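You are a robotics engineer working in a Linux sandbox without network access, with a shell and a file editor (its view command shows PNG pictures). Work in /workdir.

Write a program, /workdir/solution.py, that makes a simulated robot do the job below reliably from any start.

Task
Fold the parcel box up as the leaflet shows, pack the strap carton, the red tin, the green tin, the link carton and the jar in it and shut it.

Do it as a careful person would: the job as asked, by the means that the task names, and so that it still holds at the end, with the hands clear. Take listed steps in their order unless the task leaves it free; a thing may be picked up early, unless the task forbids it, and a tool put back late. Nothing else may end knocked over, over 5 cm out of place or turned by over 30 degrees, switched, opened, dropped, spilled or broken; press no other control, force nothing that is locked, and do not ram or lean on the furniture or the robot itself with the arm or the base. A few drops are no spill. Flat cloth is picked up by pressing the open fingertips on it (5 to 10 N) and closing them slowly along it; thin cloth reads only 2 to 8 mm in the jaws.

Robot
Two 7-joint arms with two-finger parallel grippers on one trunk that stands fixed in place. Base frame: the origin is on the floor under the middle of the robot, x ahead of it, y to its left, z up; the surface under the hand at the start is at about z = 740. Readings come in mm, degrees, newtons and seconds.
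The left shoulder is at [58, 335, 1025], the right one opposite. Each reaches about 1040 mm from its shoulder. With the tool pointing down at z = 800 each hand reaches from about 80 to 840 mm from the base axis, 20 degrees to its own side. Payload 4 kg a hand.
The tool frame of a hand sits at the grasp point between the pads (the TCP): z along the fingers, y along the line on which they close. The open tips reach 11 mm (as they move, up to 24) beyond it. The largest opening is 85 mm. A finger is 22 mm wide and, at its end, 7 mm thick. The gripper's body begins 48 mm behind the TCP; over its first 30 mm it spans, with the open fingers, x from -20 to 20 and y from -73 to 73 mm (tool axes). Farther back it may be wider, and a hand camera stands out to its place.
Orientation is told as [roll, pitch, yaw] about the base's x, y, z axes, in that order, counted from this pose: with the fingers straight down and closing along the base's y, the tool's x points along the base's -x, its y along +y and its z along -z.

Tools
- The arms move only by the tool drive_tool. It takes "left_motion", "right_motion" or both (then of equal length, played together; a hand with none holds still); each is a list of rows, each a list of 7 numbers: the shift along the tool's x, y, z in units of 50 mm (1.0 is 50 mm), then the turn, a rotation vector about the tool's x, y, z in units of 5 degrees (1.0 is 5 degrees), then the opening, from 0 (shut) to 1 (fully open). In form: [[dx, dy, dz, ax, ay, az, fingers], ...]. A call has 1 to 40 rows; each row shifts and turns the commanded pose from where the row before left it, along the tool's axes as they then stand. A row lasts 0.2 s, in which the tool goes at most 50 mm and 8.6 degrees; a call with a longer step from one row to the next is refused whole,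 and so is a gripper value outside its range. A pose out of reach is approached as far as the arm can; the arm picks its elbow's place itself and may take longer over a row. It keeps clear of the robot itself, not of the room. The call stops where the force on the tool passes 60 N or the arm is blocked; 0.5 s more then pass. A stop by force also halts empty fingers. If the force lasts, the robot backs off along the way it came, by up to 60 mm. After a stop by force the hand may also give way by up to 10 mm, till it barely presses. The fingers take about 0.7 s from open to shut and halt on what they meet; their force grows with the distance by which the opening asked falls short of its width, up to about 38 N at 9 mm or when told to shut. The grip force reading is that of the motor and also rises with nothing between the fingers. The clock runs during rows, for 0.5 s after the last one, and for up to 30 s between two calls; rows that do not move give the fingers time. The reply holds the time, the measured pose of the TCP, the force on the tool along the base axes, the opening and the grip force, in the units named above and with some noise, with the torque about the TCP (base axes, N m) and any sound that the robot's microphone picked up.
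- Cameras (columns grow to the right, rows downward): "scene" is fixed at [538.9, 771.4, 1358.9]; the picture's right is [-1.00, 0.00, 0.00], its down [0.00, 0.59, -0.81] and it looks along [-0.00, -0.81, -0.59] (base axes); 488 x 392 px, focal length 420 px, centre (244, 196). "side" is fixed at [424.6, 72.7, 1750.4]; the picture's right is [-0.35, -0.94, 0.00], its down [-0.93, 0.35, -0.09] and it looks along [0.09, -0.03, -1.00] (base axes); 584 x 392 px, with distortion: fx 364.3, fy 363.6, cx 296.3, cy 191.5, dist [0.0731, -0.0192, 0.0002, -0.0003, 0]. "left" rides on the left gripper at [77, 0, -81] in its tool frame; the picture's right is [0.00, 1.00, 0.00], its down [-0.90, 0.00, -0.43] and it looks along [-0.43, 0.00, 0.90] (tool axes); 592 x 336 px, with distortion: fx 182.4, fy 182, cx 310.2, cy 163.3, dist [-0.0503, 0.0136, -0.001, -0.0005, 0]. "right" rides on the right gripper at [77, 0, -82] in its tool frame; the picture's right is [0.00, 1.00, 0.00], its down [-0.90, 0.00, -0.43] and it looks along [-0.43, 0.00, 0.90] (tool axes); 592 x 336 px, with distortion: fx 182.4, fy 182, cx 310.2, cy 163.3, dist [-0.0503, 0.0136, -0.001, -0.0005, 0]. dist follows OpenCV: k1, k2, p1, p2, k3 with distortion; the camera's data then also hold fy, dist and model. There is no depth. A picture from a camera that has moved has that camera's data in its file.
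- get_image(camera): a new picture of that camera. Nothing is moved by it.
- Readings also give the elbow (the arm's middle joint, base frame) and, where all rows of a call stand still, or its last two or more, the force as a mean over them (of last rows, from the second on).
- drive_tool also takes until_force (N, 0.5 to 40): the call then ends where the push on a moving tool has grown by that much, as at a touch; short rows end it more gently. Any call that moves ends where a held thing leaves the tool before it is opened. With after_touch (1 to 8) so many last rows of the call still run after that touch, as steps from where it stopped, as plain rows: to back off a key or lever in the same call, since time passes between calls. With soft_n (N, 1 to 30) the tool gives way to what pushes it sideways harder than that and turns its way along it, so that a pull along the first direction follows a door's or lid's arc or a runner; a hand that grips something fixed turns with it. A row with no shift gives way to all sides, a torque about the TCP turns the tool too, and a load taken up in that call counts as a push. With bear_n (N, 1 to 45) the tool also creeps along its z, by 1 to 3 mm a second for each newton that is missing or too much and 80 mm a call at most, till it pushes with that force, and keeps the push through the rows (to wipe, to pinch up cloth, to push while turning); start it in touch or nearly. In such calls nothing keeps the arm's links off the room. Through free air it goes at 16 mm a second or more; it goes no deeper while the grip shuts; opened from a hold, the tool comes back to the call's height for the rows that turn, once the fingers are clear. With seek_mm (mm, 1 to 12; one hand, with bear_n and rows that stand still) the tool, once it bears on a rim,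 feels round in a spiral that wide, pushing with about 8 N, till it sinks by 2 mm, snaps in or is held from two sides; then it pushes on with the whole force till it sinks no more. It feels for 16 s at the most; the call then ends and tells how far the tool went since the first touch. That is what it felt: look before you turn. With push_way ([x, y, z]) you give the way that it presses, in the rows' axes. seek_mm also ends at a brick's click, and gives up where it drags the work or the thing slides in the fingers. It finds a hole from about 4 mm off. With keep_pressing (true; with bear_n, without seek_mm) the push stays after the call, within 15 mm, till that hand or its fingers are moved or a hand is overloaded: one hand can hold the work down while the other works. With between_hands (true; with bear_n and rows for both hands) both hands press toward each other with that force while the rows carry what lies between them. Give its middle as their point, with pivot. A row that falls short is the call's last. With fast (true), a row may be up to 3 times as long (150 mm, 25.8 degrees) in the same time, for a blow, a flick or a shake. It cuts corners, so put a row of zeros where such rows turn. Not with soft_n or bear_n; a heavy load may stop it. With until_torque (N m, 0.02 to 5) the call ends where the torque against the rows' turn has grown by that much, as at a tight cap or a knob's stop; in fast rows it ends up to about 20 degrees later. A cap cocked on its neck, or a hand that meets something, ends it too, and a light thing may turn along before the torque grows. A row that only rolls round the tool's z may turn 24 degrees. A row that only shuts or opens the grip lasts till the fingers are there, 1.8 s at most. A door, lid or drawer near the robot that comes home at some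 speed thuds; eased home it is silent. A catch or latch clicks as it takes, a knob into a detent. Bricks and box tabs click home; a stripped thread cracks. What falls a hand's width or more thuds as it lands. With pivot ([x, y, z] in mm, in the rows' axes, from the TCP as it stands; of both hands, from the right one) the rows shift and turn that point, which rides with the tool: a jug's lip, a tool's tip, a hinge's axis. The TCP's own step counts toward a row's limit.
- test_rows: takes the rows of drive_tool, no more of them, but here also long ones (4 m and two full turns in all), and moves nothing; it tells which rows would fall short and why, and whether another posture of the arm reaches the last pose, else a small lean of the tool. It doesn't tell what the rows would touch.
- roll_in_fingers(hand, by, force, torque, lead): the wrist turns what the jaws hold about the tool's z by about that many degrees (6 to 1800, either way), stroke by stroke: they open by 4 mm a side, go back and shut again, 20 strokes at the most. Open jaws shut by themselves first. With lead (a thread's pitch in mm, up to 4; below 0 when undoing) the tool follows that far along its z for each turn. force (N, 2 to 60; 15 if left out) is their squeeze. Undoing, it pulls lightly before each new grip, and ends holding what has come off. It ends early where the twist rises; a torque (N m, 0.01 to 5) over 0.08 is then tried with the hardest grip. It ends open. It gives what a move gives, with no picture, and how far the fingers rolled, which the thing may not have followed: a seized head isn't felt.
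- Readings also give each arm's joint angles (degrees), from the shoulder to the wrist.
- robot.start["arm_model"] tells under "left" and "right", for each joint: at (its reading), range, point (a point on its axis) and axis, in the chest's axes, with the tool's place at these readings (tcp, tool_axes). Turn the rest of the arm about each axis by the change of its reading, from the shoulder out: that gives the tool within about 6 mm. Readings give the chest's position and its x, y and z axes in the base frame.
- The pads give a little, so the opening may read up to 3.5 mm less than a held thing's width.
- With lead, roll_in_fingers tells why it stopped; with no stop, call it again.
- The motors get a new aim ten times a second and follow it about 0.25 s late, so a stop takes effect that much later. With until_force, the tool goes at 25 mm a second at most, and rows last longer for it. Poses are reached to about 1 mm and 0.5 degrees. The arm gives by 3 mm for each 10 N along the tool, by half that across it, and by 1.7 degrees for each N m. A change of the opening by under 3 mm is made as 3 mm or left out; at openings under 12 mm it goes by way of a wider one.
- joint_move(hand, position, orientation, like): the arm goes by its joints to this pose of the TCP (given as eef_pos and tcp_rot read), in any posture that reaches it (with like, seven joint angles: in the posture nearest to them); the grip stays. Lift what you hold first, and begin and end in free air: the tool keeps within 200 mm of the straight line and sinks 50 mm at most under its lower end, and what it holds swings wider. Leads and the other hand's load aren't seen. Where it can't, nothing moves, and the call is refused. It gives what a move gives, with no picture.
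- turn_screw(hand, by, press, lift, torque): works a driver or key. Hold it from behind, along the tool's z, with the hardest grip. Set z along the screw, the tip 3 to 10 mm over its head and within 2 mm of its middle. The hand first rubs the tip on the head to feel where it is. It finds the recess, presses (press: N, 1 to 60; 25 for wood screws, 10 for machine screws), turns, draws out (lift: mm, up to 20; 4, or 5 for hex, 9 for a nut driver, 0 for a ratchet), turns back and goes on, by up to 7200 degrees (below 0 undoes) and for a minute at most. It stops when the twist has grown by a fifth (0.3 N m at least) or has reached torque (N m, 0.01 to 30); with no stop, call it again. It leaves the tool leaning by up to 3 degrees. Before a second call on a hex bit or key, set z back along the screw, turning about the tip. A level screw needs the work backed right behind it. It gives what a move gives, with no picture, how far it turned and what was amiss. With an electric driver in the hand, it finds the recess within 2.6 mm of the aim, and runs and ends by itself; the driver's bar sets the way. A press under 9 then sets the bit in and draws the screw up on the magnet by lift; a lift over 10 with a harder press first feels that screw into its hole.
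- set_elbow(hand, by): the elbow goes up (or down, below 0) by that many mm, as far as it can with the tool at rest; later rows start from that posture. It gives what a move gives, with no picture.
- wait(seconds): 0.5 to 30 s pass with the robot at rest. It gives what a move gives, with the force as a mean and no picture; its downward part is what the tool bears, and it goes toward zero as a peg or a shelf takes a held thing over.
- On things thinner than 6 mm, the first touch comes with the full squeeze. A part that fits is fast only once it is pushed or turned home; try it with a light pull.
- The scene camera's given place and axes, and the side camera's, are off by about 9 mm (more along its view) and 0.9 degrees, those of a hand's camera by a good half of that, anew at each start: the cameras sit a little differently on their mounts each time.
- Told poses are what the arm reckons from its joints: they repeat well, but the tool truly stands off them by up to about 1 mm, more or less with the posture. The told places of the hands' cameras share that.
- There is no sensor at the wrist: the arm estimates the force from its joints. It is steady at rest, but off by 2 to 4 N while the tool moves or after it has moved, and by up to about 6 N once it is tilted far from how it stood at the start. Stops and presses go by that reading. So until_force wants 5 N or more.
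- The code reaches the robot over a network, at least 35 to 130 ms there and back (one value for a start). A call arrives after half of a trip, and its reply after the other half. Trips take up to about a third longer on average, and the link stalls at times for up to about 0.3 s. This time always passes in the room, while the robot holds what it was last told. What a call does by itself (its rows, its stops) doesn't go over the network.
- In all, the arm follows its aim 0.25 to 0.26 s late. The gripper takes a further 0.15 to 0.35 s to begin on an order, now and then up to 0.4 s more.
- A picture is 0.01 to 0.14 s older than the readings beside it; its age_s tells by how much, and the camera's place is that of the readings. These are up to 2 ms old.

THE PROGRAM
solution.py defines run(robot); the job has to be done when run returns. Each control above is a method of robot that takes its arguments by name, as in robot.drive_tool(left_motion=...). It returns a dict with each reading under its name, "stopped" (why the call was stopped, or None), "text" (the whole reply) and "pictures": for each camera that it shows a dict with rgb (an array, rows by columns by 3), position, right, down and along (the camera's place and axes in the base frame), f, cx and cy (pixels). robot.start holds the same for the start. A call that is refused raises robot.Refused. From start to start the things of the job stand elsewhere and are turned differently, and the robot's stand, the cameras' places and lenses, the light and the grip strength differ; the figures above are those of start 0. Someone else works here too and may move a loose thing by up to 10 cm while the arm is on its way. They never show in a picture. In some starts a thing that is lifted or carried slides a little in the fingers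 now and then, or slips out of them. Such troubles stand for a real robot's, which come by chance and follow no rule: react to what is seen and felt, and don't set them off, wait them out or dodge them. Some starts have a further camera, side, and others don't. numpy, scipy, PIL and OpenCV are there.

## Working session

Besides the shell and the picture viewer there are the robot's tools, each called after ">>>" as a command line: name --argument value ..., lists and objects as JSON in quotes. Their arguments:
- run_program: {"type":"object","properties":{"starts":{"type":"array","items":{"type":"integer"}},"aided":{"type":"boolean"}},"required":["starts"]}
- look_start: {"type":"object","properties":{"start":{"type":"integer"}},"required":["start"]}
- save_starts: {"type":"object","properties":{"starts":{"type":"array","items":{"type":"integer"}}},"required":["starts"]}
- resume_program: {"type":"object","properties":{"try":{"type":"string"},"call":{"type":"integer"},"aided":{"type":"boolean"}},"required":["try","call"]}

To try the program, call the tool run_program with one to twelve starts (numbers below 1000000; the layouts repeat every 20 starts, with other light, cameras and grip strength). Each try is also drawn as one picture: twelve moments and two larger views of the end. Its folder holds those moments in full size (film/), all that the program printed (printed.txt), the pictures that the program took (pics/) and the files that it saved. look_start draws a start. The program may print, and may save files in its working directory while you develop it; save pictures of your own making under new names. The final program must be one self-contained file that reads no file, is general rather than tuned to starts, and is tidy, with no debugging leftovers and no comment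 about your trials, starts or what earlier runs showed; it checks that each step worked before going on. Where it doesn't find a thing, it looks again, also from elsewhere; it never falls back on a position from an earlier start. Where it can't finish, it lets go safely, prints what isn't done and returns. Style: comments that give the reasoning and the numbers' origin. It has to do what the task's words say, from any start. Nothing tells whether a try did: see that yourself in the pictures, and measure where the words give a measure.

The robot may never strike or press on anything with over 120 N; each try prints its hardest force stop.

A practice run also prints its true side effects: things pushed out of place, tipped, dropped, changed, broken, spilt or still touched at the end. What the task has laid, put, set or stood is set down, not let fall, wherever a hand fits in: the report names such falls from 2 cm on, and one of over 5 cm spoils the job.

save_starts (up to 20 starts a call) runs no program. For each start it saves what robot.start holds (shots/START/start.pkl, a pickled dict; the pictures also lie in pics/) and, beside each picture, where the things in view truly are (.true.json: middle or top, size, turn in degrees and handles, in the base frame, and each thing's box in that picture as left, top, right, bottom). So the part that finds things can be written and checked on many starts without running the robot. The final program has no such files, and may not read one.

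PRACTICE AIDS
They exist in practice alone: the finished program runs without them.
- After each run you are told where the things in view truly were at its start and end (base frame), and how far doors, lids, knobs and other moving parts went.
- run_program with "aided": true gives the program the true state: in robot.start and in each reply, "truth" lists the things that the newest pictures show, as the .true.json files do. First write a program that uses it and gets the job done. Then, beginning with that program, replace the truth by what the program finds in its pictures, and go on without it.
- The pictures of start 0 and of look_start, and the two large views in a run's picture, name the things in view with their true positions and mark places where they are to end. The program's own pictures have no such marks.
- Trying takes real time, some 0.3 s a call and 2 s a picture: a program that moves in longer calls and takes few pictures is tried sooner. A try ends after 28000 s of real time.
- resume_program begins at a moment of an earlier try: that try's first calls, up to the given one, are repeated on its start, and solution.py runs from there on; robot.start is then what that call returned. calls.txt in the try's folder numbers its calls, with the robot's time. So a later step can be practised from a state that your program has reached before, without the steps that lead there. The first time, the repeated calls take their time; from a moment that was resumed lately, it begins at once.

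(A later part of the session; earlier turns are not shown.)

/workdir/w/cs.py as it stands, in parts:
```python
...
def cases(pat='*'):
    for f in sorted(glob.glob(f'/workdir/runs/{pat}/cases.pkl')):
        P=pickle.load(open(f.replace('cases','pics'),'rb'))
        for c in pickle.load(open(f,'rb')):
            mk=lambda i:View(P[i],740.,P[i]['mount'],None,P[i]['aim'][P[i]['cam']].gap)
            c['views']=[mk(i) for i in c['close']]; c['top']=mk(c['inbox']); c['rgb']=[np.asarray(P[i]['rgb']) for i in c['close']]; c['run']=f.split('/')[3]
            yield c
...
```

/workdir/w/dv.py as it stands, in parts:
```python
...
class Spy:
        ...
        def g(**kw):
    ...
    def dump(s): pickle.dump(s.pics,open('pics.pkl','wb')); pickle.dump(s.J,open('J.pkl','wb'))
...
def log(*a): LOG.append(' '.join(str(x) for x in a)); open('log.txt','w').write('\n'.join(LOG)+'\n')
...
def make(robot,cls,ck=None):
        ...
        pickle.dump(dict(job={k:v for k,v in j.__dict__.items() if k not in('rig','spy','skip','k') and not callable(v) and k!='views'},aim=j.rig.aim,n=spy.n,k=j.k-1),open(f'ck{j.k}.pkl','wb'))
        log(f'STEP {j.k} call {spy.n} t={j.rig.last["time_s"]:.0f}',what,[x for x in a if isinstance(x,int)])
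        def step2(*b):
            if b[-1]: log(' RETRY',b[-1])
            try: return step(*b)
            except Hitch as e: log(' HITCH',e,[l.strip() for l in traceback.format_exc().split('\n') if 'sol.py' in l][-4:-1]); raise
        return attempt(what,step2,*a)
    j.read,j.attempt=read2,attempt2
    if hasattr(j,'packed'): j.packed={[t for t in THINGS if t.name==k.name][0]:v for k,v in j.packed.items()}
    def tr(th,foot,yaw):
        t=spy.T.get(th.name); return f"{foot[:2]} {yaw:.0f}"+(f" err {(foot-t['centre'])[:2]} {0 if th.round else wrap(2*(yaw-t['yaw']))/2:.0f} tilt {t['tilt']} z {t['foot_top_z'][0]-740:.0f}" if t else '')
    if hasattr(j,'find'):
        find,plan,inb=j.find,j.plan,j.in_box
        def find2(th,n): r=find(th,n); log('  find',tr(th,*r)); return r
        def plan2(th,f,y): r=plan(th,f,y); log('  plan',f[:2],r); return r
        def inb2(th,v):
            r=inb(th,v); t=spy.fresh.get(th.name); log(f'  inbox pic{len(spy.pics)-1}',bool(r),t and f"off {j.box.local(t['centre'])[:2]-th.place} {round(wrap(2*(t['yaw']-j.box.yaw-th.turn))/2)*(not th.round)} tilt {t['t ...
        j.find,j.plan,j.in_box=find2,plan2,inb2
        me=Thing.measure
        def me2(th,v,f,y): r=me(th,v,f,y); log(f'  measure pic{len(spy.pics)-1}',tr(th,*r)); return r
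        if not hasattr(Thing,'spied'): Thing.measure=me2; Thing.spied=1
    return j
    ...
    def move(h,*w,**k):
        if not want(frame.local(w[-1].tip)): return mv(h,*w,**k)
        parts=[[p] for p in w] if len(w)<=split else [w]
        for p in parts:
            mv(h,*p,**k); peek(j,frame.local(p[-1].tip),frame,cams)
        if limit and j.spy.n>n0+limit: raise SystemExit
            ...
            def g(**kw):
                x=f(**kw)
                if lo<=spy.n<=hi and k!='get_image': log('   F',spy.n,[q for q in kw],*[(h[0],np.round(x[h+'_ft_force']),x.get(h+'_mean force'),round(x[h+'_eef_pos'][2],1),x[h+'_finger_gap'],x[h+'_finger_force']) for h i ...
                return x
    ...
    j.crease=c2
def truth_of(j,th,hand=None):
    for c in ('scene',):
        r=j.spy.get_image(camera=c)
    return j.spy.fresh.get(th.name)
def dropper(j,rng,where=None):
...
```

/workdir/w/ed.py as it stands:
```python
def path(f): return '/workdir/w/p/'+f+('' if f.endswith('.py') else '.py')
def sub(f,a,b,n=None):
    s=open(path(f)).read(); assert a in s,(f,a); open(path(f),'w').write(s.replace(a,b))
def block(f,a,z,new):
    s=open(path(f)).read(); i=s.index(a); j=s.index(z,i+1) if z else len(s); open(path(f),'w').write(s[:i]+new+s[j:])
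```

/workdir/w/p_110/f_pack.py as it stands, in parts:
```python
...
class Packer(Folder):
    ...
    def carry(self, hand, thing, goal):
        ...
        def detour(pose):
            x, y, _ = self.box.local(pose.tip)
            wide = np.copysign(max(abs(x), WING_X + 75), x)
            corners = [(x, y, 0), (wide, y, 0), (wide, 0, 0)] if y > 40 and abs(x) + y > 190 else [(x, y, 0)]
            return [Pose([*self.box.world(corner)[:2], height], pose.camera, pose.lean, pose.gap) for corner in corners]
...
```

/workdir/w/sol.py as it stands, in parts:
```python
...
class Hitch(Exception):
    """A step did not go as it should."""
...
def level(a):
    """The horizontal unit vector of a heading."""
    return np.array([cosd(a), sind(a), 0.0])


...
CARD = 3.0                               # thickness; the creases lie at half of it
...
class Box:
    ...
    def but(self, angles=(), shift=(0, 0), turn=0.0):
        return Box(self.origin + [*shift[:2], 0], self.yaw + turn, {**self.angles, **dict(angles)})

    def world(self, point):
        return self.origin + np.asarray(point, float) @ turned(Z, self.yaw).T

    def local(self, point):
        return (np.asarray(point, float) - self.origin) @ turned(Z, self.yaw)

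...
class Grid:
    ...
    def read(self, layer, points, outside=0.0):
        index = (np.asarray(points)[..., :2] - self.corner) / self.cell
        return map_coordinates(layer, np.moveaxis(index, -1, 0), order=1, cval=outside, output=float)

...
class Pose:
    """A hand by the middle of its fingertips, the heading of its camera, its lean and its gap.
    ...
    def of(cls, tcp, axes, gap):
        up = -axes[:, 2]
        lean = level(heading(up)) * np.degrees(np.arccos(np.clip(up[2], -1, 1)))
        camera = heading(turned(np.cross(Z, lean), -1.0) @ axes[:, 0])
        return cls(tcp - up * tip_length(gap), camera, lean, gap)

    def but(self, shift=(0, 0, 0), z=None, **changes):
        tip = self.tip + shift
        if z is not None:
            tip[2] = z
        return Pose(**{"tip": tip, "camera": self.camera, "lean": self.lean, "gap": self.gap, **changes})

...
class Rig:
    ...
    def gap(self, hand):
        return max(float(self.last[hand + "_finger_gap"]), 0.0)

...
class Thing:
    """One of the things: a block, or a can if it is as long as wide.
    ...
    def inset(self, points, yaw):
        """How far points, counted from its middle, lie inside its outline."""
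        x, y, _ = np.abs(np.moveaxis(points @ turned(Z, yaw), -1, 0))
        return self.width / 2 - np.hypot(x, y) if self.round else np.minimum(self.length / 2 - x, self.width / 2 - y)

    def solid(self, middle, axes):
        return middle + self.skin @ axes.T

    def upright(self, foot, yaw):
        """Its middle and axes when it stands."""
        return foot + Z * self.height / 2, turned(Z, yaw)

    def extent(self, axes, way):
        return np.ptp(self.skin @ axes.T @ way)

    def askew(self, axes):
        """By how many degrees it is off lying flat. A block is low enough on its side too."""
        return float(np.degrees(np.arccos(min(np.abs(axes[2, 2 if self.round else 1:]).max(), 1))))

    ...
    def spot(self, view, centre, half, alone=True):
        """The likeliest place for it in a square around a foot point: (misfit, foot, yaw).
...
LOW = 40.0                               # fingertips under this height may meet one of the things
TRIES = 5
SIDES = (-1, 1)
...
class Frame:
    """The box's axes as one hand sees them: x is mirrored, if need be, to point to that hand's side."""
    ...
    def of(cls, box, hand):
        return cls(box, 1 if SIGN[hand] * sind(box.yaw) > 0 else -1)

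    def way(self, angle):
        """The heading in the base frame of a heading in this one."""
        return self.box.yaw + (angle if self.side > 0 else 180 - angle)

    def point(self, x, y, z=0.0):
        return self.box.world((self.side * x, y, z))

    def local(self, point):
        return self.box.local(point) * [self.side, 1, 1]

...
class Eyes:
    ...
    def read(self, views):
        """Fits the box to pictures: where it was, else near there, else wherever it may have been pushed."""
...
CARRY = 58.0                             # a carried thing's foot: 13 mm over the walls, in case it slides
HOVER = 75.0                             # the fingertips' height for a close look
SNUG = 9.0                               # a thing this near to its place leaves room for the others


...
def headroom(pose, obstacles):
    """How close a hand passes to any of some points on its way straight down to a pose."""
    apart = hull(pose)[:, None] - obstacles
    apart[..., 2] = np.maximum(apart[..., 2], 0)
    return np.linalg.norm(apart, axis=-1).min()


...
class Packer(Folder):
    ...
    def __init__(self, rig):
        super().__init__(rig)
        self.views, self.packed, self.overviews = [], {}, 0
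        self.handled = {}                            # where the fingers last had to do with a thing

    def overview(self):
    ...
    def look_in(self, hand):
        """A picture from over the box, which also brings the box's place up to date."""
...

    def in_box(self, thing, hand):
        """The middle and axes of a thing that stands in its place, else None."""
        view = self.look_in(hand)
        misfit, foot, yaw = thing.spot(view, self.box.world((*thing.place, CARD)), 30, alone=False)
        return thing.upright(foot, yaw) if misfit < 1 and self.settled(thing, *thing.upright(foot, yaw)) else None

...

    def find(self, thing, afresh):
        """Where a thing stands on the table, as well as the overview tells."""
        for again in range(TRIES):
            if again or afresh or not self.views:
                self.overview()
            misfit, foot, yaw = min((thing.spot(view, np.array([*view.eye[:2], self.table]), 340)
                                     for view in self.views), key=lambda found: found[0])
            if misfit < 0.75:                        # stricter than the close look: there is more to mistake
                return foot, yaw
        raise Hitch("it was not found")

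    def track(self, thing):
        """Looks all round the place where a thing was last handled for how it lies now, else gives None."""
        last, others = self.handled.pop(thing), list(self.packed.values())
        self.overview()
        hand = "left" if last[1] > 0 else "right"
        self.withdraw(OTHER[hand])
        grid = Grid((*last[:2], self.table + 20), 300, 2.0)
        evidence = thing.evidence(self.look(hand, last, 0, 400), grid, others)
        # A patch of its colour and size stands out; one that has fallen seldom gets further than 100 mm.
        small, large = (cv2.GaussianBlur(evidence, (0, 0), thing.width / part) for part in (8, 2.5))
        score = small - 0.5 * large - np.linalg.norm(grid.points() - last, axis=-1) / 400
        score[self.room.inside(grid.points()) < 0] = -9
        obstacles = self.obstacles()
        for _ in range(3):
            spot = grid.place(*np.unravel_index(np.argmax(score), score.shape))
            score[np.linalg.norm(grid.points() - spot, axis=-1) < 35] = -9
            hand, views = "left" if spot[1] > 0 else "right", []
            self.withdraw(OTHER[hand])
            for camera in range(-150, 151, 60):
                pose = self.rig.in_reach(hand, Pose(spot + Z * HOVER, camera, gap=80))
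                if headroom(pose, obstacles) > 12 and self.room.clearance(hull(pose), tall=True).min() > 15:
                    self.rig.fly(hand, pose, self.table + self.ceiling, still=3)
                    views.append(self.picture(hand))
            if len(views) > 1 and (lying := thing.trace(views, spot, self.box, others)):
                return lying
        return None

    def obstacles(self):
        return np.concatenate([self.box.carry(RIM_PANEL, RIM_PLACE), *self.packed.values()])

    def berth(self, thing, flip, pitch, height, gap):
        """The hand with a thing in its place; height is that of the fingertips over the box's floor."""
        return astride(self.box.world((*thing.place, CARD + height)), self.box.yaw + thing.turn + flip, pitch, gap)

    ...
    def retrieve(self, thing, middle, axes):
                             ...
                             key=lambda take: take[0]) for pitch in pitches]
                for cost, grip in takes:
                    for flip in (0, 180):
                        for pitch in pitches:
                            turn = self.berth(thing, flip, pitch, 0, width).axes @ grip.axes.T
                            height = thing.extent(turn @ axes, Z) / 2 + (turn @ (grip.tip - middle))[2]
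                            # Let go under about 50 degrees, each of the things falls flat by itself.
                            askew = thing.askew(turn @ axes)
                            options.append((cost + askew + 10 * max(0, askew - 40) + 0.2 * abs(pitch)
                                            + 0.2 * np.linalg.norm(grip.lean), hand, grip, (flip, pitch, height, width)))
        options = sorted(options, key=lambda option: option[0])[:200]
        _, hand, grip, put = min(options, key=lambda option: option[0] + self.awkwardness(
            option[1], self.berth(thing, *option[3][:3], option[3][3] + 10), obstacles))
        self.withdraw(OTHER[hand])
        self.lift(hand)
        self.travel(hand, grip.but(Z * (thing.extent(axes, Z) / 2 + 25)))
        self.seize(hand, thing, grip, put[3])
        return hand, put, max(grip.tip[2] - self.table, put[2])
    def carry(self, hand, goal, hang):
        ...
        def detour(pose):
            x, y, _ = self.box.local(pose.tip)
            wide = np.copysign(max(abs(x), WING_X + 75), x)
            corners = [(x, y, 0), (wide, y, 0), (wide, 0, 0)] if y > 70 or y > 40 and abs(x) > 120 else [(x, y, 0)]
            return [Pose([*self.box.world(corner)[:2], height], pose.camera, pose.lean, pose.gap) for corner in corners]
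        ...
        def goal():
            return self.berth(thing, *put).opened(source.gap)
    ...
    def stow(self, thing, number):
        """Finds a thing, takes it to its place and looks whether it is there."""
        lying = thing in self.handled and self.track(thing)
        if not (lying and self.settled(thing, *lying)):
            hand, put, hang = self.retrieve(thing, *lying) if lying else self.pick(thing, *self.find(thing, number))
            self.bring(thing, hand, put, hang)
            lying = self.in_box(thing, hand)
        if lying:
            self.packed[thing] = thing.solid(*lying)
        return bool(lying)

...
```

```bash
cd /workdir/w; python3 - <<'F'
from ed import *
sub('f_pack','if y > 70 or y > 40 and abs(x) > 120 else','if y > 40 and abs(x) + y > 190 else')
sub('f_pack','''                            options.append((cost + askew + 10 * max(0, askew - 40) + 0.2 * abs(pitch)
''','''                            options.append((cost + askew + 10 * max(0, askew - 40) + 0.2 * abs(pitch) + 3 * max(0, width - thing.width)
''')
s=open('dv.py').read()
s=s.replace("[0]:v for k,v in j.packed.items()}","[0]:v for k,v in j.packed.items()}; j.packed={k:(k.solid(*k.upright(*v)) if isinstance(v,tuple) else v) for k,v in j.packed.items()}; j.handled={}")
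s=s.replace("""        me=Thing.measure
""","""        tra,se,br=Thing.trace,j.seize,j.bring
        def tra2(th,views,spot,box,others):
            r=tra(th,views,spot,box,others); t=spy.T.get(th.name)
            log(f'  trace pic{len(spy.pics)-len(views)}+{len(views)} spot {box.local(spot)[:2]} true {box.local(t["centre"])} tilt {t["tilt"]} q',np.round(th.q,2).tolist(),r and f"err {r[0]-t['centre']} tilt {np.degrees(np.arccos(abs(r[1][2,2]))):.0f}")
            spy.cases.append(dict(name=th.name,truth=t,close=list(range(len(spy.pics)-len(views),len(spy.pics))),inbox=len(spy.pics)-1,spot=spot,others=others,box=box.but(),packed={})); pickle.dump(spy.cases,open('cases.pkl','wb'))
            return r
        def se2(h,th,g,w): log(f'  seize {h} {j.box.local(g.tip)} cam {g.camera:.0f} lean {g.lean[:2]} w {w:.0f} room {headroom(g,j.obstacles()):.0f}'); return se(h,th,g,w)
        def br2(th,h,put,hang): log('  bring',np.array(put),f'gap {j.rig.gap(h):.0f} room {headroom(j.berth(th,*put[:3],put[3]+10),j.obstacles()):.0f}'); return br(th,h,put,hang)
        j.seize,j.bring=se2,br2; spy.cases=[]
        if not hasattr(Thing,'spied'): Thing.trace=tra2
        me=Thing.measure
""")
s=s[:s.index('def truth_of')]+'''def dropper(j,rng,share=1.0,kinds=None):
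    "the first carry of each thing lets go near a wall or over a packed thing"
    real,br=j.carry,j.bring; done=set(); now=[None]
    def bring(th,*a): now[0]=th; return br(th,*a)
    def carry(hand,goal,hang):
        thing=now[0]
        if thing in done or rng.random()>share: done.add(thing); return real(hand,goal,hang)
        done.add(thing)
        height=j.table+CARRY+hang; here=j.rig.aim[hand]; wide=thing.width+8
        fr=Frame.of(j.box,hand); kind=rng.choice(kinds or (['side','side','side','front','on'] if j.packed else ['side','side','side','front']))
        d=rng.uniform(-.4,.4)*(thing.width if thing.round else (thing.length+thing.width)/2)
        if kind=='side': p=fr.point(106+d,rng.uniform(-40,10)); way=level(fr.way(180+rng.uniform(-25,25)))
        elif kind=='front': p=fr.point(rng.uniform(-60,70),-66-d); way=level(fr.way(110+rng.uniform(-25,25)))
        else: f=list(j.packed.values())[rng.integers(len(j.packed))].mean(0); p=f+rng.uniform(-25,25,3); way=level(fr.way(180))
        cam=goal.camera+(0 if thing.round else rng.uniform(-25,25))
        at=Pose([p[0],p[1],height],cam,goal.lean,here.gap)
        real(hand,at.but(-42*way),hang)
        j.rig.move(hand,at.but(-18*way),at.but(6*way,gap=wide),at.but(30*way,gap=wide),step=25)
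        log('  DROP',thing.name,kind,round(d))
        raise Hitch('dropped')
    j.carry,j.bring=carry,bring
def packonly(j):
    j.attempt0=j.attempt
    j.attempt=lambda what,*a: None if what.startswith('shutting') else j.attempt0(what,*a)
'''
open('dv.py','w').write(s)
F
./mk 102_start56 14
```

```text
STEP 14 call 386 t=928 packing the green tin []
```

>>> resume_program --try "102_start56" --call 386 --aided true

```text
start 56: the program ran to its end; ended at 1291 s after 174 calls; force stops 0; side effects: none; picture: runs/111_start56/film.png
truly, at the start (base frame, mm): parcel box middle [396.0, -111.0, 741.0], turned -93.0 degrees; strap carton middle [593.0, 120.0, 749.0], turned -16.0 degrees; parcel box inside top [398.0, -111.0, 743.0], turned -93.0 degrees; red tin middle [323.0, 144.0, 752.0], turned -86.0 degrees; green tin middle [393.0, -338.0, 752.0], turned 118.0 degrees; link carton middle [449.0, -463.0, 749.0], turned -152.0 degrees; jar middle [320.0, -365.0, 754.0], turned -18.0 degrees; parcel box left side middle [402.0, 17.0, 741.0], turned to 0.0 degrees (shut 90.0, open 0.0); parcel box left front ear middle [309.0, 21.0, 741.0], turned to -0.0 degrees (shut 90.0, open 0.0); parcel box left back ear middle [492.0, 13.0, 741.0], turned to 0.0 degrees (shut 90.0, open 0.0); parcel box front wall middle [305.0, -107.0, 741.0], turned to -0.0 degrees (shut 90.0, open 0.0); parcel box wall top middle [281.0, -106.0, 741.0], turned to -0.0 degrees (shut 90.0, open 0.0); parcel box inner wall middle [256.0, -105.0, 741.0], turned to -0.0 degrees (shut 90.0, open 0.0); parcel box back wall middle [487.0, -115.0, 741.0], turned to -0.0 degrees (shut 90.0, open 0.0); parcel box left lid wing middle [580.0, -1.0, 741.0], turned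 to 0.0 degrees (shut 90.0, open 0.0); parcel box lid middle [572.0, -119.0, 741.0], turned to -0.0 degrees (shut 90.0, open 0.0)
truly, at the end (base frame, mm): parcel box middle [424.0, -99.0, 741.0], turned -90.0 degrees; strap carton middle [398.0, -60.0, 752.0], turned -89.0 degrees; parcel box inside top [425.0, -99.0, 743.0], turned -90.0 degrees; red tin middle [449.0, -49.0, 755.0], turned -55.0 degrees; green tin middle [452.0, -148.0, 755.0], turned -54.0 degrees; link carton middle [400.0, -150.0, 752.0], turned -180.0 degrees; jar middle [458.0, -96.0, 757.0], turned 73.0 degrees; tail strap middle [377.0, 361.0, 759.0], turned -90.0 degrees; sanding block middle [360.0, 490.0, 751.0], turned -10.0 degrees; buckle strap middle [333.0, 363.0, 759.0], turned -90.0 degrees; strap rest middle [355.0, 360.0, 748.0], turned -90.0 degrees; deep steel case middle [472.0, 550.0, 768.0], turned -90.0 degrees; dish middle [480.0, 325.0, 747.0], turned -90.0 degrees; watch leaflet middle [654.0, 530.0, 873.0], turned -90.0 degrees; parcel box right side middle [424.0, -205.0, 763.0], turned to 89.7 degrees (shut 90.0, open 0.0); parcel box right lid wing middle [429.0, -200.0, 766.0], turned to 92.1 degrees (shut 90.0, open 0.0)
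truly, parts that move: parcel box left side turns from 90 (shut) to 0 (open) degrees: 0 at the start, 0 to 147.5 on the way, 89.8 at the end; parcel box left front ear turns from 90 (shut) to 0 (open) degrees: -0 at the start, -31.6 to 138.9 on the way, 89.5 at the end; parcel box left back ear turns from 90 (shut) to 0 (open) degrees: 0 at the start, -31.6 to 144.6 on the way, 89.3 at the end; parcel box front wall turns from 90 (shut) to 0 (open) degrees: -0 at the start, -0.1 to 91.6 on the way, 89.3 at the end; parcel box wall top turns from 90 (shut) to 0 (open) degrees: -0 at the start, -0 to 89.9 on the way, 87.7 at the end; parcel box inner wall turns from 90 (shut) to 0 (open) degrees: -0 at the start, -0 to 109.1 on the way, 91.3 at the end; parcel box back wall turns from 90 (shut) to 0 (open) degrees: -0 at the start, -0.2 to 84.4 on the way, 84.4 at the end; parcel box left lid wing turns from 90 (shut) to 0 (open) degrees: 0 at the start, 0 to 156.7 on the way, 90.7 at the end
packing the green tin: stopped in row 9 (right hand): the held thing left the tool; the commanded pose is now the measured one
```

```bash
grep -v "pic[0-9]* n\|measure\|plan\|out of reach" $(ls -d /workdir/runs/[01]* | tail -1)/log.txt | cut -c1-190; cat $(ls -d /workdir/runs/[01]* | tail -1)/printed.txt | tail
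```

```text
STEP 14 call 386 t=928 packing the green tin []
  find [ 393.8 -336.5] 0 err [0.8 1.5] 0 tilt 0 z 0
  seize right [238.9 -32.8  10. ] cam 0 lean [0. 0.] w 51 room 64
  bring [ 0.  0. 10. 51.] gap 50 room 14
 RETRY 1
  trace pic16+6 spot [144.2  46.8] true [143.4  48.   25. ] tilt 88 q [0.78, 0.09] err [-1.1  1.3  1.6] tilt 87
  seize right [142.1  46.9  24.6] cam 91 lean [  0.4 -30. ] w 51 room 25
  bring [ 0.  30.  21.3 51. ] gap 51 room 14
   TXT 454 stopped in row 14 (right hand): the force on the tool changed by as much as was asked; the commanded pose now lies on the row's line, as far along as the tool got
  inbox pic23 True off [0.8 2.3] 0 tilt 0
STEP 15 call 458 t=1066 packing the link carton []
  find [ 452.3 -459.3] 30 err [3.3 3.7] 2 tilt 0 z 0
  seize right [367.7  24.3   5. ] cam 28 lean [0. 0.] w 28 room 187
  bring [ 0.  0.  5. 28.] gap 28 room 8
   TXT 471 stopped in row 13 (right hand): the force on the tool changed by as much as was asked; the commanded pose now lies on the row's line, as far along as the tool got
  inbox pic26 True off [0.3 1. ] -1 tilt 0
STEP 16 call 475 t=1101 packing the jar []
  find [ 322.3 -363.3] 0 err [2.3 1.7] 0 tilt 0 z 0
  seize right [ 268.4 -105.    14. ] cam 0 lean [0. 0.] w 33 room 97
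  bring [180.   0.  14.  33.] gap 33 room 8
   TXT 490 stopped in row 13 (right hand): the force on the tool changed by as much as was asked; the commanded pose now lies on the row's line, as far along as the tool got
  inbox pic29 True off [-1.5  1. ] 0 tilt 0
STEP 17 call 494 t=1135 shutting the lid []
END 1290.7
packing the green tin: stopped in row 9 (right hand): the held thing left the tool; the commanded pose is now the measured one
```

```bash
cd /workdir/w; cat > lp <<'F'
#!/bin/bash
d=$(ls -d /workdir/runs/[01]* | tail -1); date; grep -v "^  pic[0-9]* n\|^  measure\|^  plan\|out of reach\|as much as was asked\|RETRY\|HITCH dropped" $d/log.txt | sed 's/\[.File.*//' | cut -c1-170; grep -v "dropped$" $d/printed.txt | tail -8
F
chmod +x lp; ./mk 102_start56 12 "dropper(j,np.random.default_rng(int(__import__('time').time()))); packonly(j)"
```

```text
STEP 12 call 335 t=830 packing the strap carton []
```

>>> resume_program --try "102_start56" --call 335 --aided true

```text
start 56: the program ran to its end; ended at 1702 s after 407 calls; force stops 0; side effects: none; picture: runs/112_start56/film.png
truly, at the start (base frame, mm): parcel box middle [396.0, -111.0, 741.0], turned -93.0 degrees; strap carton middle [593.0, 120.0, 749.0], turned -16.0 degrees; parcel box inside top [398.0, -111.0, 743.0], turned -93.0 degrees; red tin middle [323.0, 144.0, 752.0], turned -86.0 degrees; green tin middle [393.0, -338.0, 752.0], turned 118.0 degrees; link carton middle [449.0, -463.0, 749.0], turned -152.0 degrees; jar middle [320.0, -365.0, 754.0], turned -18.0 degrees; parcel box left side middle [402.0, 17.0, 741.0], turned to 0.0 degrees (shut 90.0, open 0.0); parcel box left front ear middle [309.0, 21.0, 741.0], turned to -0.0 degrees (shut 90.0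, open 0.0); parcel box left back ear middle [492.0, 13.0, 741.0], turned to 0.0 degrees (shut 90.0, open 0.0); parcel box front wall middle [305.0, -107.0, 741.0], turned to -0.0 degrees (shut 90.0, open 0.0); parcel box wall top middle [281.0, -106.0, 741.0], turned to -0.0 degrees (shut 90.0, open 0.0); parcel box inner wall middle [256.0, -105.0, 741.0], turned to -0.0 degrees (shut 90.0, open 0.0); parcel box back wall middle [487.0, -115.0, 741.0], turned to -0.0 degrees (shut 90.0, open 0.0); parcel box left lid wing middle [580.0, -1.0, 741.0], turned to 0.0 degrees (shut 90.0, open 0.0); parcel box lid middle [572.0, -119.0, 741.0], turned to -0.0 degrees (shut 90.0, open 0.0)
truly, at the end (base frame, mm): parcel box middle [417.0, -97.0, 741.0], turned -89.0 degrees; strap carton middle [392.0, -55.0, 752.0], turned -88.0 degrees; parcel box inside top [419.0, -97.0, 743.0], turned -89.0 degrees; red tin middle [441.0, -46.0, 755.0], turned -53.0 degrees; green tin middle [444.0, -145.0, 755.0], turned 111.0 degrees; link carton middle [392.0, -149.0, 757.0], turned 91.0 degrees; jar middle [320.0, -365.0, 754.0], turned -18.0 degrees; tail strap middle [377.0, 361.0, 759.0], turned -90.0 degrees; buckle strap middle [333.0, 363.0, 759.0], turned -90.0 degrees; strap rest middle [355.0, 360.0, 748.0], turned -90.0 degrees; deep steel case middle [472.0, 550.0, 768.0], turned -90.0 degrees; dish middle [480.0, 325.0, 747.0], turned -90.0 degrees; watch leaflet middle [654.0, 530.0, 873.0], turned -90.0 degrees; parcel box right side middle [419.0, -204.0, 763.0], turned to 89.1 degrees (shut 90.0, open 0.0); parcel box right lid wing middle [559.0, -196.0, 827.0], turned to 93.9 degrees (shut 90.0, open 0.0); parcel box right front ear middle [353.0, -178.0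, 763.0], turned to 89.5 degrees (shut 90.0, open 0.0)
truly, parts that move: parcel box left side turns from 90 (shut) to 0 (open) degrees: 0 at the start, 0 to 147.5 on the way, 89.1 at the end; parcel box left front ear turns from 90 (shut) to 0 (open) degrees: -0 at the start, -31.6 to 138.9 on the way, 89.5 at the end; parcel box left back ear turns from 90 (shut) to 0 (open) degrees: 0 at the start, -31.6 to 144.6 on the way, 84.9 at the end; parcel box front wall turns from 90 (shut) to 0 (open) degrees: -0 at the start, -0.1 to 91.6 on the way, 89.3 at the end; parcel box wall top turns from 90 (shut) to 0 (open) degrees: -0 at the start, -0 to 89.9 on the way, 87.7 at the end; parcel box inner wall turns from 90 (shut) to 0 (open) degrees: -0 at the start, -0 to 109.1 on the way, 91.3 at the end; parcel box back wall turns from 90 (shut) to 0 (open) degrees: -0 at the start, -0.2 to 43 on the way, 41.8 at the end; parcel box left lid wing turns from 90 (shut) to 0 (open) degrees: 0 at the start, 0 to 156.7 on the way, 92.2 at the end
packing the strap carton: dropped
packing the red tin: dropped
packing the green tin: dropped
packing the link carton: dropped
FAILED packing the link carton did not work
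```

```bash
/workdir/w/lp
```

```text
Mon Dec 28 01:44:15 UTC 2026
STEP 12 call 335 t=830 packing the strap carton []
  find [596.6 119.9] 168 err [ 3.6 -0.1] 4 tilt 0 z 0
  seize left [-215.3  177.1    5. ] cam 345 lean [ 0. -0.] w 28 room 36
  bring [ 0.  0.  5. 28.] gap 28 room 6
  DROP strap carton side -22
  trace pic16+6 spot [-103.7  -18.7] true [-68.   -6.4  35. ] tilt 28 q [0.77, 0.23] err [ 1.  -0.1 -3. ] tilt 27
  seize left [-67.9  -5.4  30. ] cam -74 lean [  4.1 -14.4] w 31 room 20
  bring [  0.  -15.   10.9  31.4] gap 28 room 4
  inbox pic23 True off [-2.6 -2.5] 1 tilt 0
STEP 13 call 415 t=1007 packing the red tin []
  find [325.9 146.8] 0 err [2.9 2.8] 0 tilt 0 z 0
  seize left [-243.3  -89.8   10. ] cam 330 lean [ 0. -0.] w 51 room 76
  bring [ 0.  0. 10. 51.] gap 51 room 14
  DROP red tin on 13
  trace pic34+6 spot [-27.2 -27.6] true [-33.1 -39.3  46. ] tilt 33 q [0.53, 0.14] err [-0.6  1.2  0.1] tilt 36
  seize right [-34.2 -39.8  44.1] cam 2 lean [30.  1.] w 51 room 12
  bring [ 0.   0.  12.9 50.9] gap 51 room 15
  inbox pic41 True off [0.2 0.3] 0 tilt 0
STEP 14 call 480 t=1141 packing the green tin []
  find [ 394.8 -335.2] 0 err [1.8 2.8] 0 tilt 0 z 0
  seize right [240.4 -31.5  10. ] cam 0 lean [0. 0.] w 51 room 65
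  bring [ 0.  0. 10. 51.] gap 50 room 14
  DROP green tin side 7
  trace pic52+6 spot [103.1 -38. ] true [ 97.9 -40.5  57. ] tilt 2 q [0.5, 0.09] err [0.2 1.1 0.9] tilt 3
  seize right [ 96.8 -40.3  55.9] cam 0 lean [0. 0.] w 51 room 15
  bring [ 0.   0.  11.3 50.9] gap 51 room 15
  inbox pic59 True off [0.7 0.2] 0 tilt 0
STEP 15 call 542 t=1270 packing the link carton []
  find [ 451.3 -459.8] 30 err [2.3 3.2] 2 tilt 0 z 0
  seize right [367.7  23.9   5. ] cam 28 lean [0. 0.] w 28 room 187
  bring [ 0.  0.  5. 28.] gap 28 room 13
  DROP link carton side -5
  trace pic70+6 spot [ 89.3 -18.3] true [ 88.5 -17.1  17. ] tilt 90 q [0.88, 0.08] err [0.4 0.5 3.4] tilt 89
  seize right [ 83.1 -15.9  18.4] cam 83 lean [0. 0.] w 44 room 4
  bring [ 0.   0.  13.7 43.9] gap 42 room 6
  inbox pic77 False off [ 1.3 -4.3] 90 tilt 90
  trace pic85+6 spot [ 57. -32.] true [ 53.3 -30.3  17. ] tilt 90 q [0.93, 0.06] err [-0.8  0.8  3.4] tilt 87
  seize right [ 52.5 -31.1  18.4] cam 1 lean [0. 0.] w 43 room 6
  bring [ 0.   0.  13.  42.8] gap 42 room 6
  inbox pic92 False off [1.4 2. ] 90 tilt 90
  trace pic100+6 spot [ 52.  -26.6] true [ 53.4 -24.   17. ] tilt 90 q [0.93, 0.09] err [0.8 1.6 2.7] tilt 87
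  seize right [ 51.9 -23.2  17.7] cam 3 lean [0. 0.] w 43 room 5
  bring [ 0.   0.  12.9 42.6] gap 42 room 6
  inbox pic107 False off [0.6 0.1] 90 tilt 90
  trace pic115+6 spot [ 56.6 -28. ] true [ 52.6 -25.9  17. ] tilt 90 q [0.92, 0.09] err [0.4 0.4 3.9] tilt 88
  seize right [ 52.2 -25.6  18.9] cam 1 lean [0. 0.] w 42 room 6
  bring [ 0.   0.  12.5 42.1] gap 42 room 6
  inbox pic122 False off [0.6 0.1] 90 tilt 90
FAILED packing the link carton did not work
END 1702.0
FAILED packing the link carton did not work
```

```bash
cd /workdir/w; python3 - <<'F'
from ed import *
block('f_pack','    def in_box(','    def find(','''    def free_place(self, thing):
        """A thing's place in the box, moved aside if one that was packed before lies within 6 mm of it."""
        def cost(shift):
            overlap = max([thing.inset(solid - (*thing.place + shift, 0), thing.turn).max() + 6
                           for solid in self.packed.values()] + [0])
            return 3 * overlap + np.linalg.norm(shift)
        return thing.place + min((np.array([x, y]) for x in range(-8, 9, 2) for y in range(-8, 9, 2)), key=cost)

    def in_box(self, thing, hand):
        """The middle and axes of a thing that stands in its place, else None."""
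        view = self.look_in(hand)
        misfit, foot, yaw = thing.spot(view, self.box.world((*self.place, CARD)), 30, alone=False)
        return thing.upright(foot, yaw) if misfit < 1 and self.settled(thing, *thing.upright(foot, yaw)) else None

    def settled(self, thing, middle, axes, slack=0.0):
        """Whether a thing lies flat on the box's floor, near enough to its place to leave room for the others."""
        *spot, z = self.box.local(middle)
        aslant = (thing.length - thing.width) / 2 * abs(axes[:, 0] @ level(self.box.yaw + thing.turn + 90))
        return (max(np.linalg.norm(spot - self.place), aslant) < 8 + slack and thing.askew(axes) < 15
                and z - thing.extent(axes, Z) / 2 < CARD + 8)

''')
sub('f_pack','''SNUG = 9.0                               # a thing this near to its place leaves room for the others
''','')
sub('f_pack','self.handled.pop(thing), list(self.packed.values())','self.handled.pop(thing), [self.box.world(solid) for solid in self.packed.values()]')
sub('f_pack','*self.packed.values()])','*map(self.box.world, self.packed.values())])')
sub('f_pack','self.box.world((*thing.place, CARD + height))','self.box.world((*self.place, CARD + height))')
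sub('f_pack','''        lying = thing in self.handled and self.track(thing)
        if not (lying and self.settled(thing, *lying)):''','''        self.place = self.free_place(thing)
        lying = thing in self.handled and self.track(thing)
        if not (lying and self.settled(thing, *lying, slack=3 * max(number - 2, 0))):''')
sub('f_pack','self.packed[thing] = thing.solid(*lying)','self.packed[thing] = self.box.local(thing.solid(*lying))')
sub('f_pack','''        self.views, self.packed, self.overviews = [], {}, 0
        self.handled = {}                            # where the fingers last had to do with a thing
''','''        self.views, self.overviews = [], 0
        self.packed = {}                             # the solids of the things in the box, in its frame
        self.handled = {}                            # where the fingers last had to do with a thing
        self.place = None                            # where in the box the thing in hand is to go
''')
sub('d_job','TRIES = 5','TRIES = 6')
s=open('dv.py').read()
s=s.replace("k.solid(*k.upright(*v)) if","j.box.local(k.solid(*k.upright(*v))) if").replace("f=list(j.packed.values())[rng.integers(len(j.packed))].mean(0)","f=j.box.world(list(j.packed.values())[rng.integers(len(j.packed))].mean(0))").replace("[:2]-th.place}","[:2]-j.place}")
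open('dv.py','w').write(s)
F
./mk 102_start56 12 "dropper(j,np.random.default_rng(int(__import__('time').time()))); packonly(j)"
```

```text
STEP 12 call 335 t=830 packing the strap carton []
```

>>> resume_program --try "102_start56" --call 335 --aided true

```text
start 56: the program ran to its end; ended at 1621 s after 356 calls; force stops 0; side effects: strap carton was let fall 2 cm into its place; green tin was let fall 3 cm into its place; picture: runs/113_start56/film.png
truly, at the start (base frame, mm): parcel box middle [396.0, -111.0, 741.0], turned -93.0 degrees; strap carton middle [593.0, 120.0, 749.0], turned -16.0 degrees; parcel box inside top [398.0, -111.0, 743.0], turned -93.0 degrees; red tin middle [323.0, 144.0, 752.0], turned -86.0 degrees; green tin middle [393.0, -338.0, 752.0], turned 118.0 degrees; link carton middle [449.0, -463.0, 749.0], turned -152.0 degrees; jar middle [320.0, -365.0, 754.0], turned -18.0 degrees; parcel box left side middle [402.0, 17.0, 741.0], turned to 0.0 degrees (shut 90.0, open 0.0); parcel box left front ear middle [309.0, 21.0, 741.0], turned to -0.0 degrees (shut 90.0, open 0.0); parcel box left back ear middle [492.0, 13.0, 741.0], turned to 0.0 degrees (shut 90.0, open 0.0); parcel box front wall middle [305.0, -107.0, 741.0], turned to -0.0 degrees (shut 90.0, open 0.0); parcel box wall top middle [281.0, -106.0, 741.0], turned to -0.0 degrees (shut 90.0, open 0.0); parcel box inner wall middle [256.0, -105.0, 741.0], turned to -0.0 degrees (shut 90.0, open 0.0); parcel box back wall middle [487.0, -115.0, 741.0], turned to -0.0 degrees (shut 90.0, open 0.0); parcel box left lid wing middle [580.0, -1.0, 741.0], turned to 0.0 degrees (shut 90.0, open 0.0); parcel box lid middle [572.0, -119.0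, 741.0], turned to -0.0 degrees (shut 90.0, open 0.0)
truly, at the end (base frame, mm): parcel box middle [417.0, -99.0, 741.0], turned -89.0 degrees; strap carton middle [396.0, -65.0, 752.0], turned 92.0 degrees; parcel box inside top [419.0, -99.0, 743.0], turned -89.0 degrees; red tin middle [444.0, -49.0, 755.0], turned -25.0 degrees; green tin middle [396.0, -188.0, 768.0], turned 177.0 degrees; link carton middle [449.0, -463.0, 749.0], turned -152.0 degrees; jar middle [320.0, -365.0, 754.0], turned -18.0 degrees; tail strap middle [377.0, 361.0, 759.0], turned -90.0 degrees; sanding block middle [360.0, 490.0, 751.0], turned -10.0 degrees; buckle strap middle [333.0, 363.0, 759.0], turned -90.0 degrees; strap rest middle [355.0, 360.0, 748.0], turned -90.0 degrees; deep steel case middle [472.0, 550.0, 768.0], turned -90.0 degrees; dish middle [480.0, 325.0, 747.0], turned -90.0 degrees; watch leaflet middle [654.0, 530.0, 873.0], turned -90.0 degrees; parcel box right side middle [418.0, -206.0, 763.0], turned to 89.0 degrees (shut 90.0, open 0.0); parcel box right lid wing middle [560.0, -199.0, 826.0], turned to 93.9 degrees (shut 90.0, open 0.0)
truly, parts that move: parcel box left side turns from 90 (shut) to 0 (open) degrees: 0 at the start, 0 to 89.1 on the way, 89.1 at the end; parcel box left front ear turns from 90 (shut) to 0 (open) degrees: -0 at the start, -0 to 89.5 on the way, 89.5 at the end; parcel box left back ear turns from 90 (shut) to 0 (open) degrees: 0 at the start, 0 to 85 on the way, 84.8 at the end; parcel box front wall turns from 90 (shut) to 0 (open) degrees: -0 at the start, -0 to 89.3 on the way, 89.3 at the end; parcel box wall top turns from 90 (shut) to 0 (open) degrees: -0 at the start, -0 to 87.8 on the way, 87.7 at the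 end; parcel box inner wall turns from 90 (shut) to 0 (open) degrees: -0 at the start, -0 to 91.3 on the way, 91.3 at the end; parcel box back wall turns from 90 (shut) to 0 (open) degrees: -0 at the start, -0 to 42.5 on the way, 41 at the end; parcel box left lid wing turns from 90 (shut) to 0 (open) degrees: 0 at the start, 0 to 92.3 on the way, 92.2 at the end
packing the strap carton: dropped
packing the red tin: dropped
packing the green tin: dropped
packing the green tin: a finger came down on something
packing the green tin: a finger came down on something
packing the green tin: a finger came down on something
packing the green tin: a finger came down on something
packing the green tin: a finger came down on something
FAILED packing the green tin did not work
```

```bash
/workdir/w/lp | grep -v "find\|lean \[ *-\?0\. *-\?0\.\] w .. room [0-9][0-9][0-9]"
```

```text
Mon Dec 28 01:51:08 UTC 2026
STEP 12 call 335 t=830 packing the strap carton []
  seize left [-215.3  177.6    5. ] cam 345 lean [ 0. -0.] w 28 room 36
  bring [ 0.  0.  5. 28.] gap 28 room 6
  DROP strap carton side -7
  trace pic16+6 spot [-112.8  -22.3] true [-78.  -25.5  38. ] tilt 32 q [0.77, 0.2] err [ 0.2 -0.4 -2.2] tilt 32
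  seize right [-77.6 -25.3  33.8] cam 73 lean [ 9.  28.6] w 39 room 2
  bring [ 0.  30.  33.6 38.9] gap 28 room 2
  inbox pic23 True off [6.5 3.5] 1 tilt 0
STEP 13 call 415 t=1014 packing the red tin []
  seize left [-242.   -89.9   10. ] cam 330 lean [ 0. -0.] w 51 room 75
  bring [ 0.  0. 10. 51.] gap 51 room 14
  DROP red tin on 13
  trace pic34+6 spot [-15.7 -17.5] true [-30.9 -10.8  34. ] tilt 0 q [0.49, 0.16] err [-1.6  0.3  0.3] tilt 5
  seize left [-31.3 -12.4  32.3] cam -30 lean [ 0. -0.] w 51 room 10
  bring [ 0.   0.  12.1 51.2] gap 50 room 15
  inbox pic41 True off [-0.6 -0.7] 0 tilt 0
STEP 14 call 481 t=1158 packing the green tin []
  seize right [239.6 -33.4  10. ] cam 0 lean [0. 0.] w 51 room 64
  bring [ 0.  0. 10. 51.] gap 50 room 14
  DROP green tin side 12
  trace pic52+6 spot [ 88.5 -28.1] true [ 88.3 -24.5  28. ] tilt 88 q [0.72, 0.13] err [-0.1 -0.7  0.3] tilt 87
  seize right [ 89.  -24.6  26.3] cam 90 lean [ 0. 30.] w 51 room 1
 HITCH a finger came down on something 
  trace pic67+6 spot [ 89.1 -27.9] true [ 88.5 -23.8  28. ] tilt 88 q [0.72, 0.14] err [-0.3 -0.3  1. ] tilt 88
  seize right [ 88.8 -24.1  27. ] cam 90 lean [ 0.3 30. ] w 51 room 1
 HITCH a finger came down on something 
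  trace pic82+6 spot [ 88.5 -26. ] true [ 88.2 -23.7  28. ] tilt 88 q [0.72, 0.13] err [-0.5 -0.6  0.2] tilt 87
  seize right [ 93.8 -24.3  26.2] cam 90 lean [  0.3 -30. ] w 51 room 1
 HITCH a finger came down on something 
  trace pic97+6 spot [ 89.3 -27.8] true [ 87.7 -23.2  28. ] tilt 88 q [0.72, 0.14] err [-0.9 -0.7  1.1] tilt 88
  seize right [ 93.4 -24.3  27.1] cam 89 lean [ 0.3 30. ] w 51 room 1
 HITCH a finger came down on something 
  trace pic112+6 spot [ 89.6 -26.1] true [ 88. -23.  28.] tilt 88 q [0.72, 0.14] err [-1.1 -0.8  0.5] tilt 87
  seize right [ 88.8 -24.2  26.5] cam 90 lean [-0.2 30. ] w 51 room 1
 HITCH a finger came down on something 
FAILED packing the green tin did not work
END 1621.2
packing the green tin: a finger came down on something
packing the green tin: a finger came down on something
packing the green tin: a finger came down on something
packing the green tin: a finger came down on something
packing the green tin: a finger came down on something
FAILED packing the green tin did not work
```

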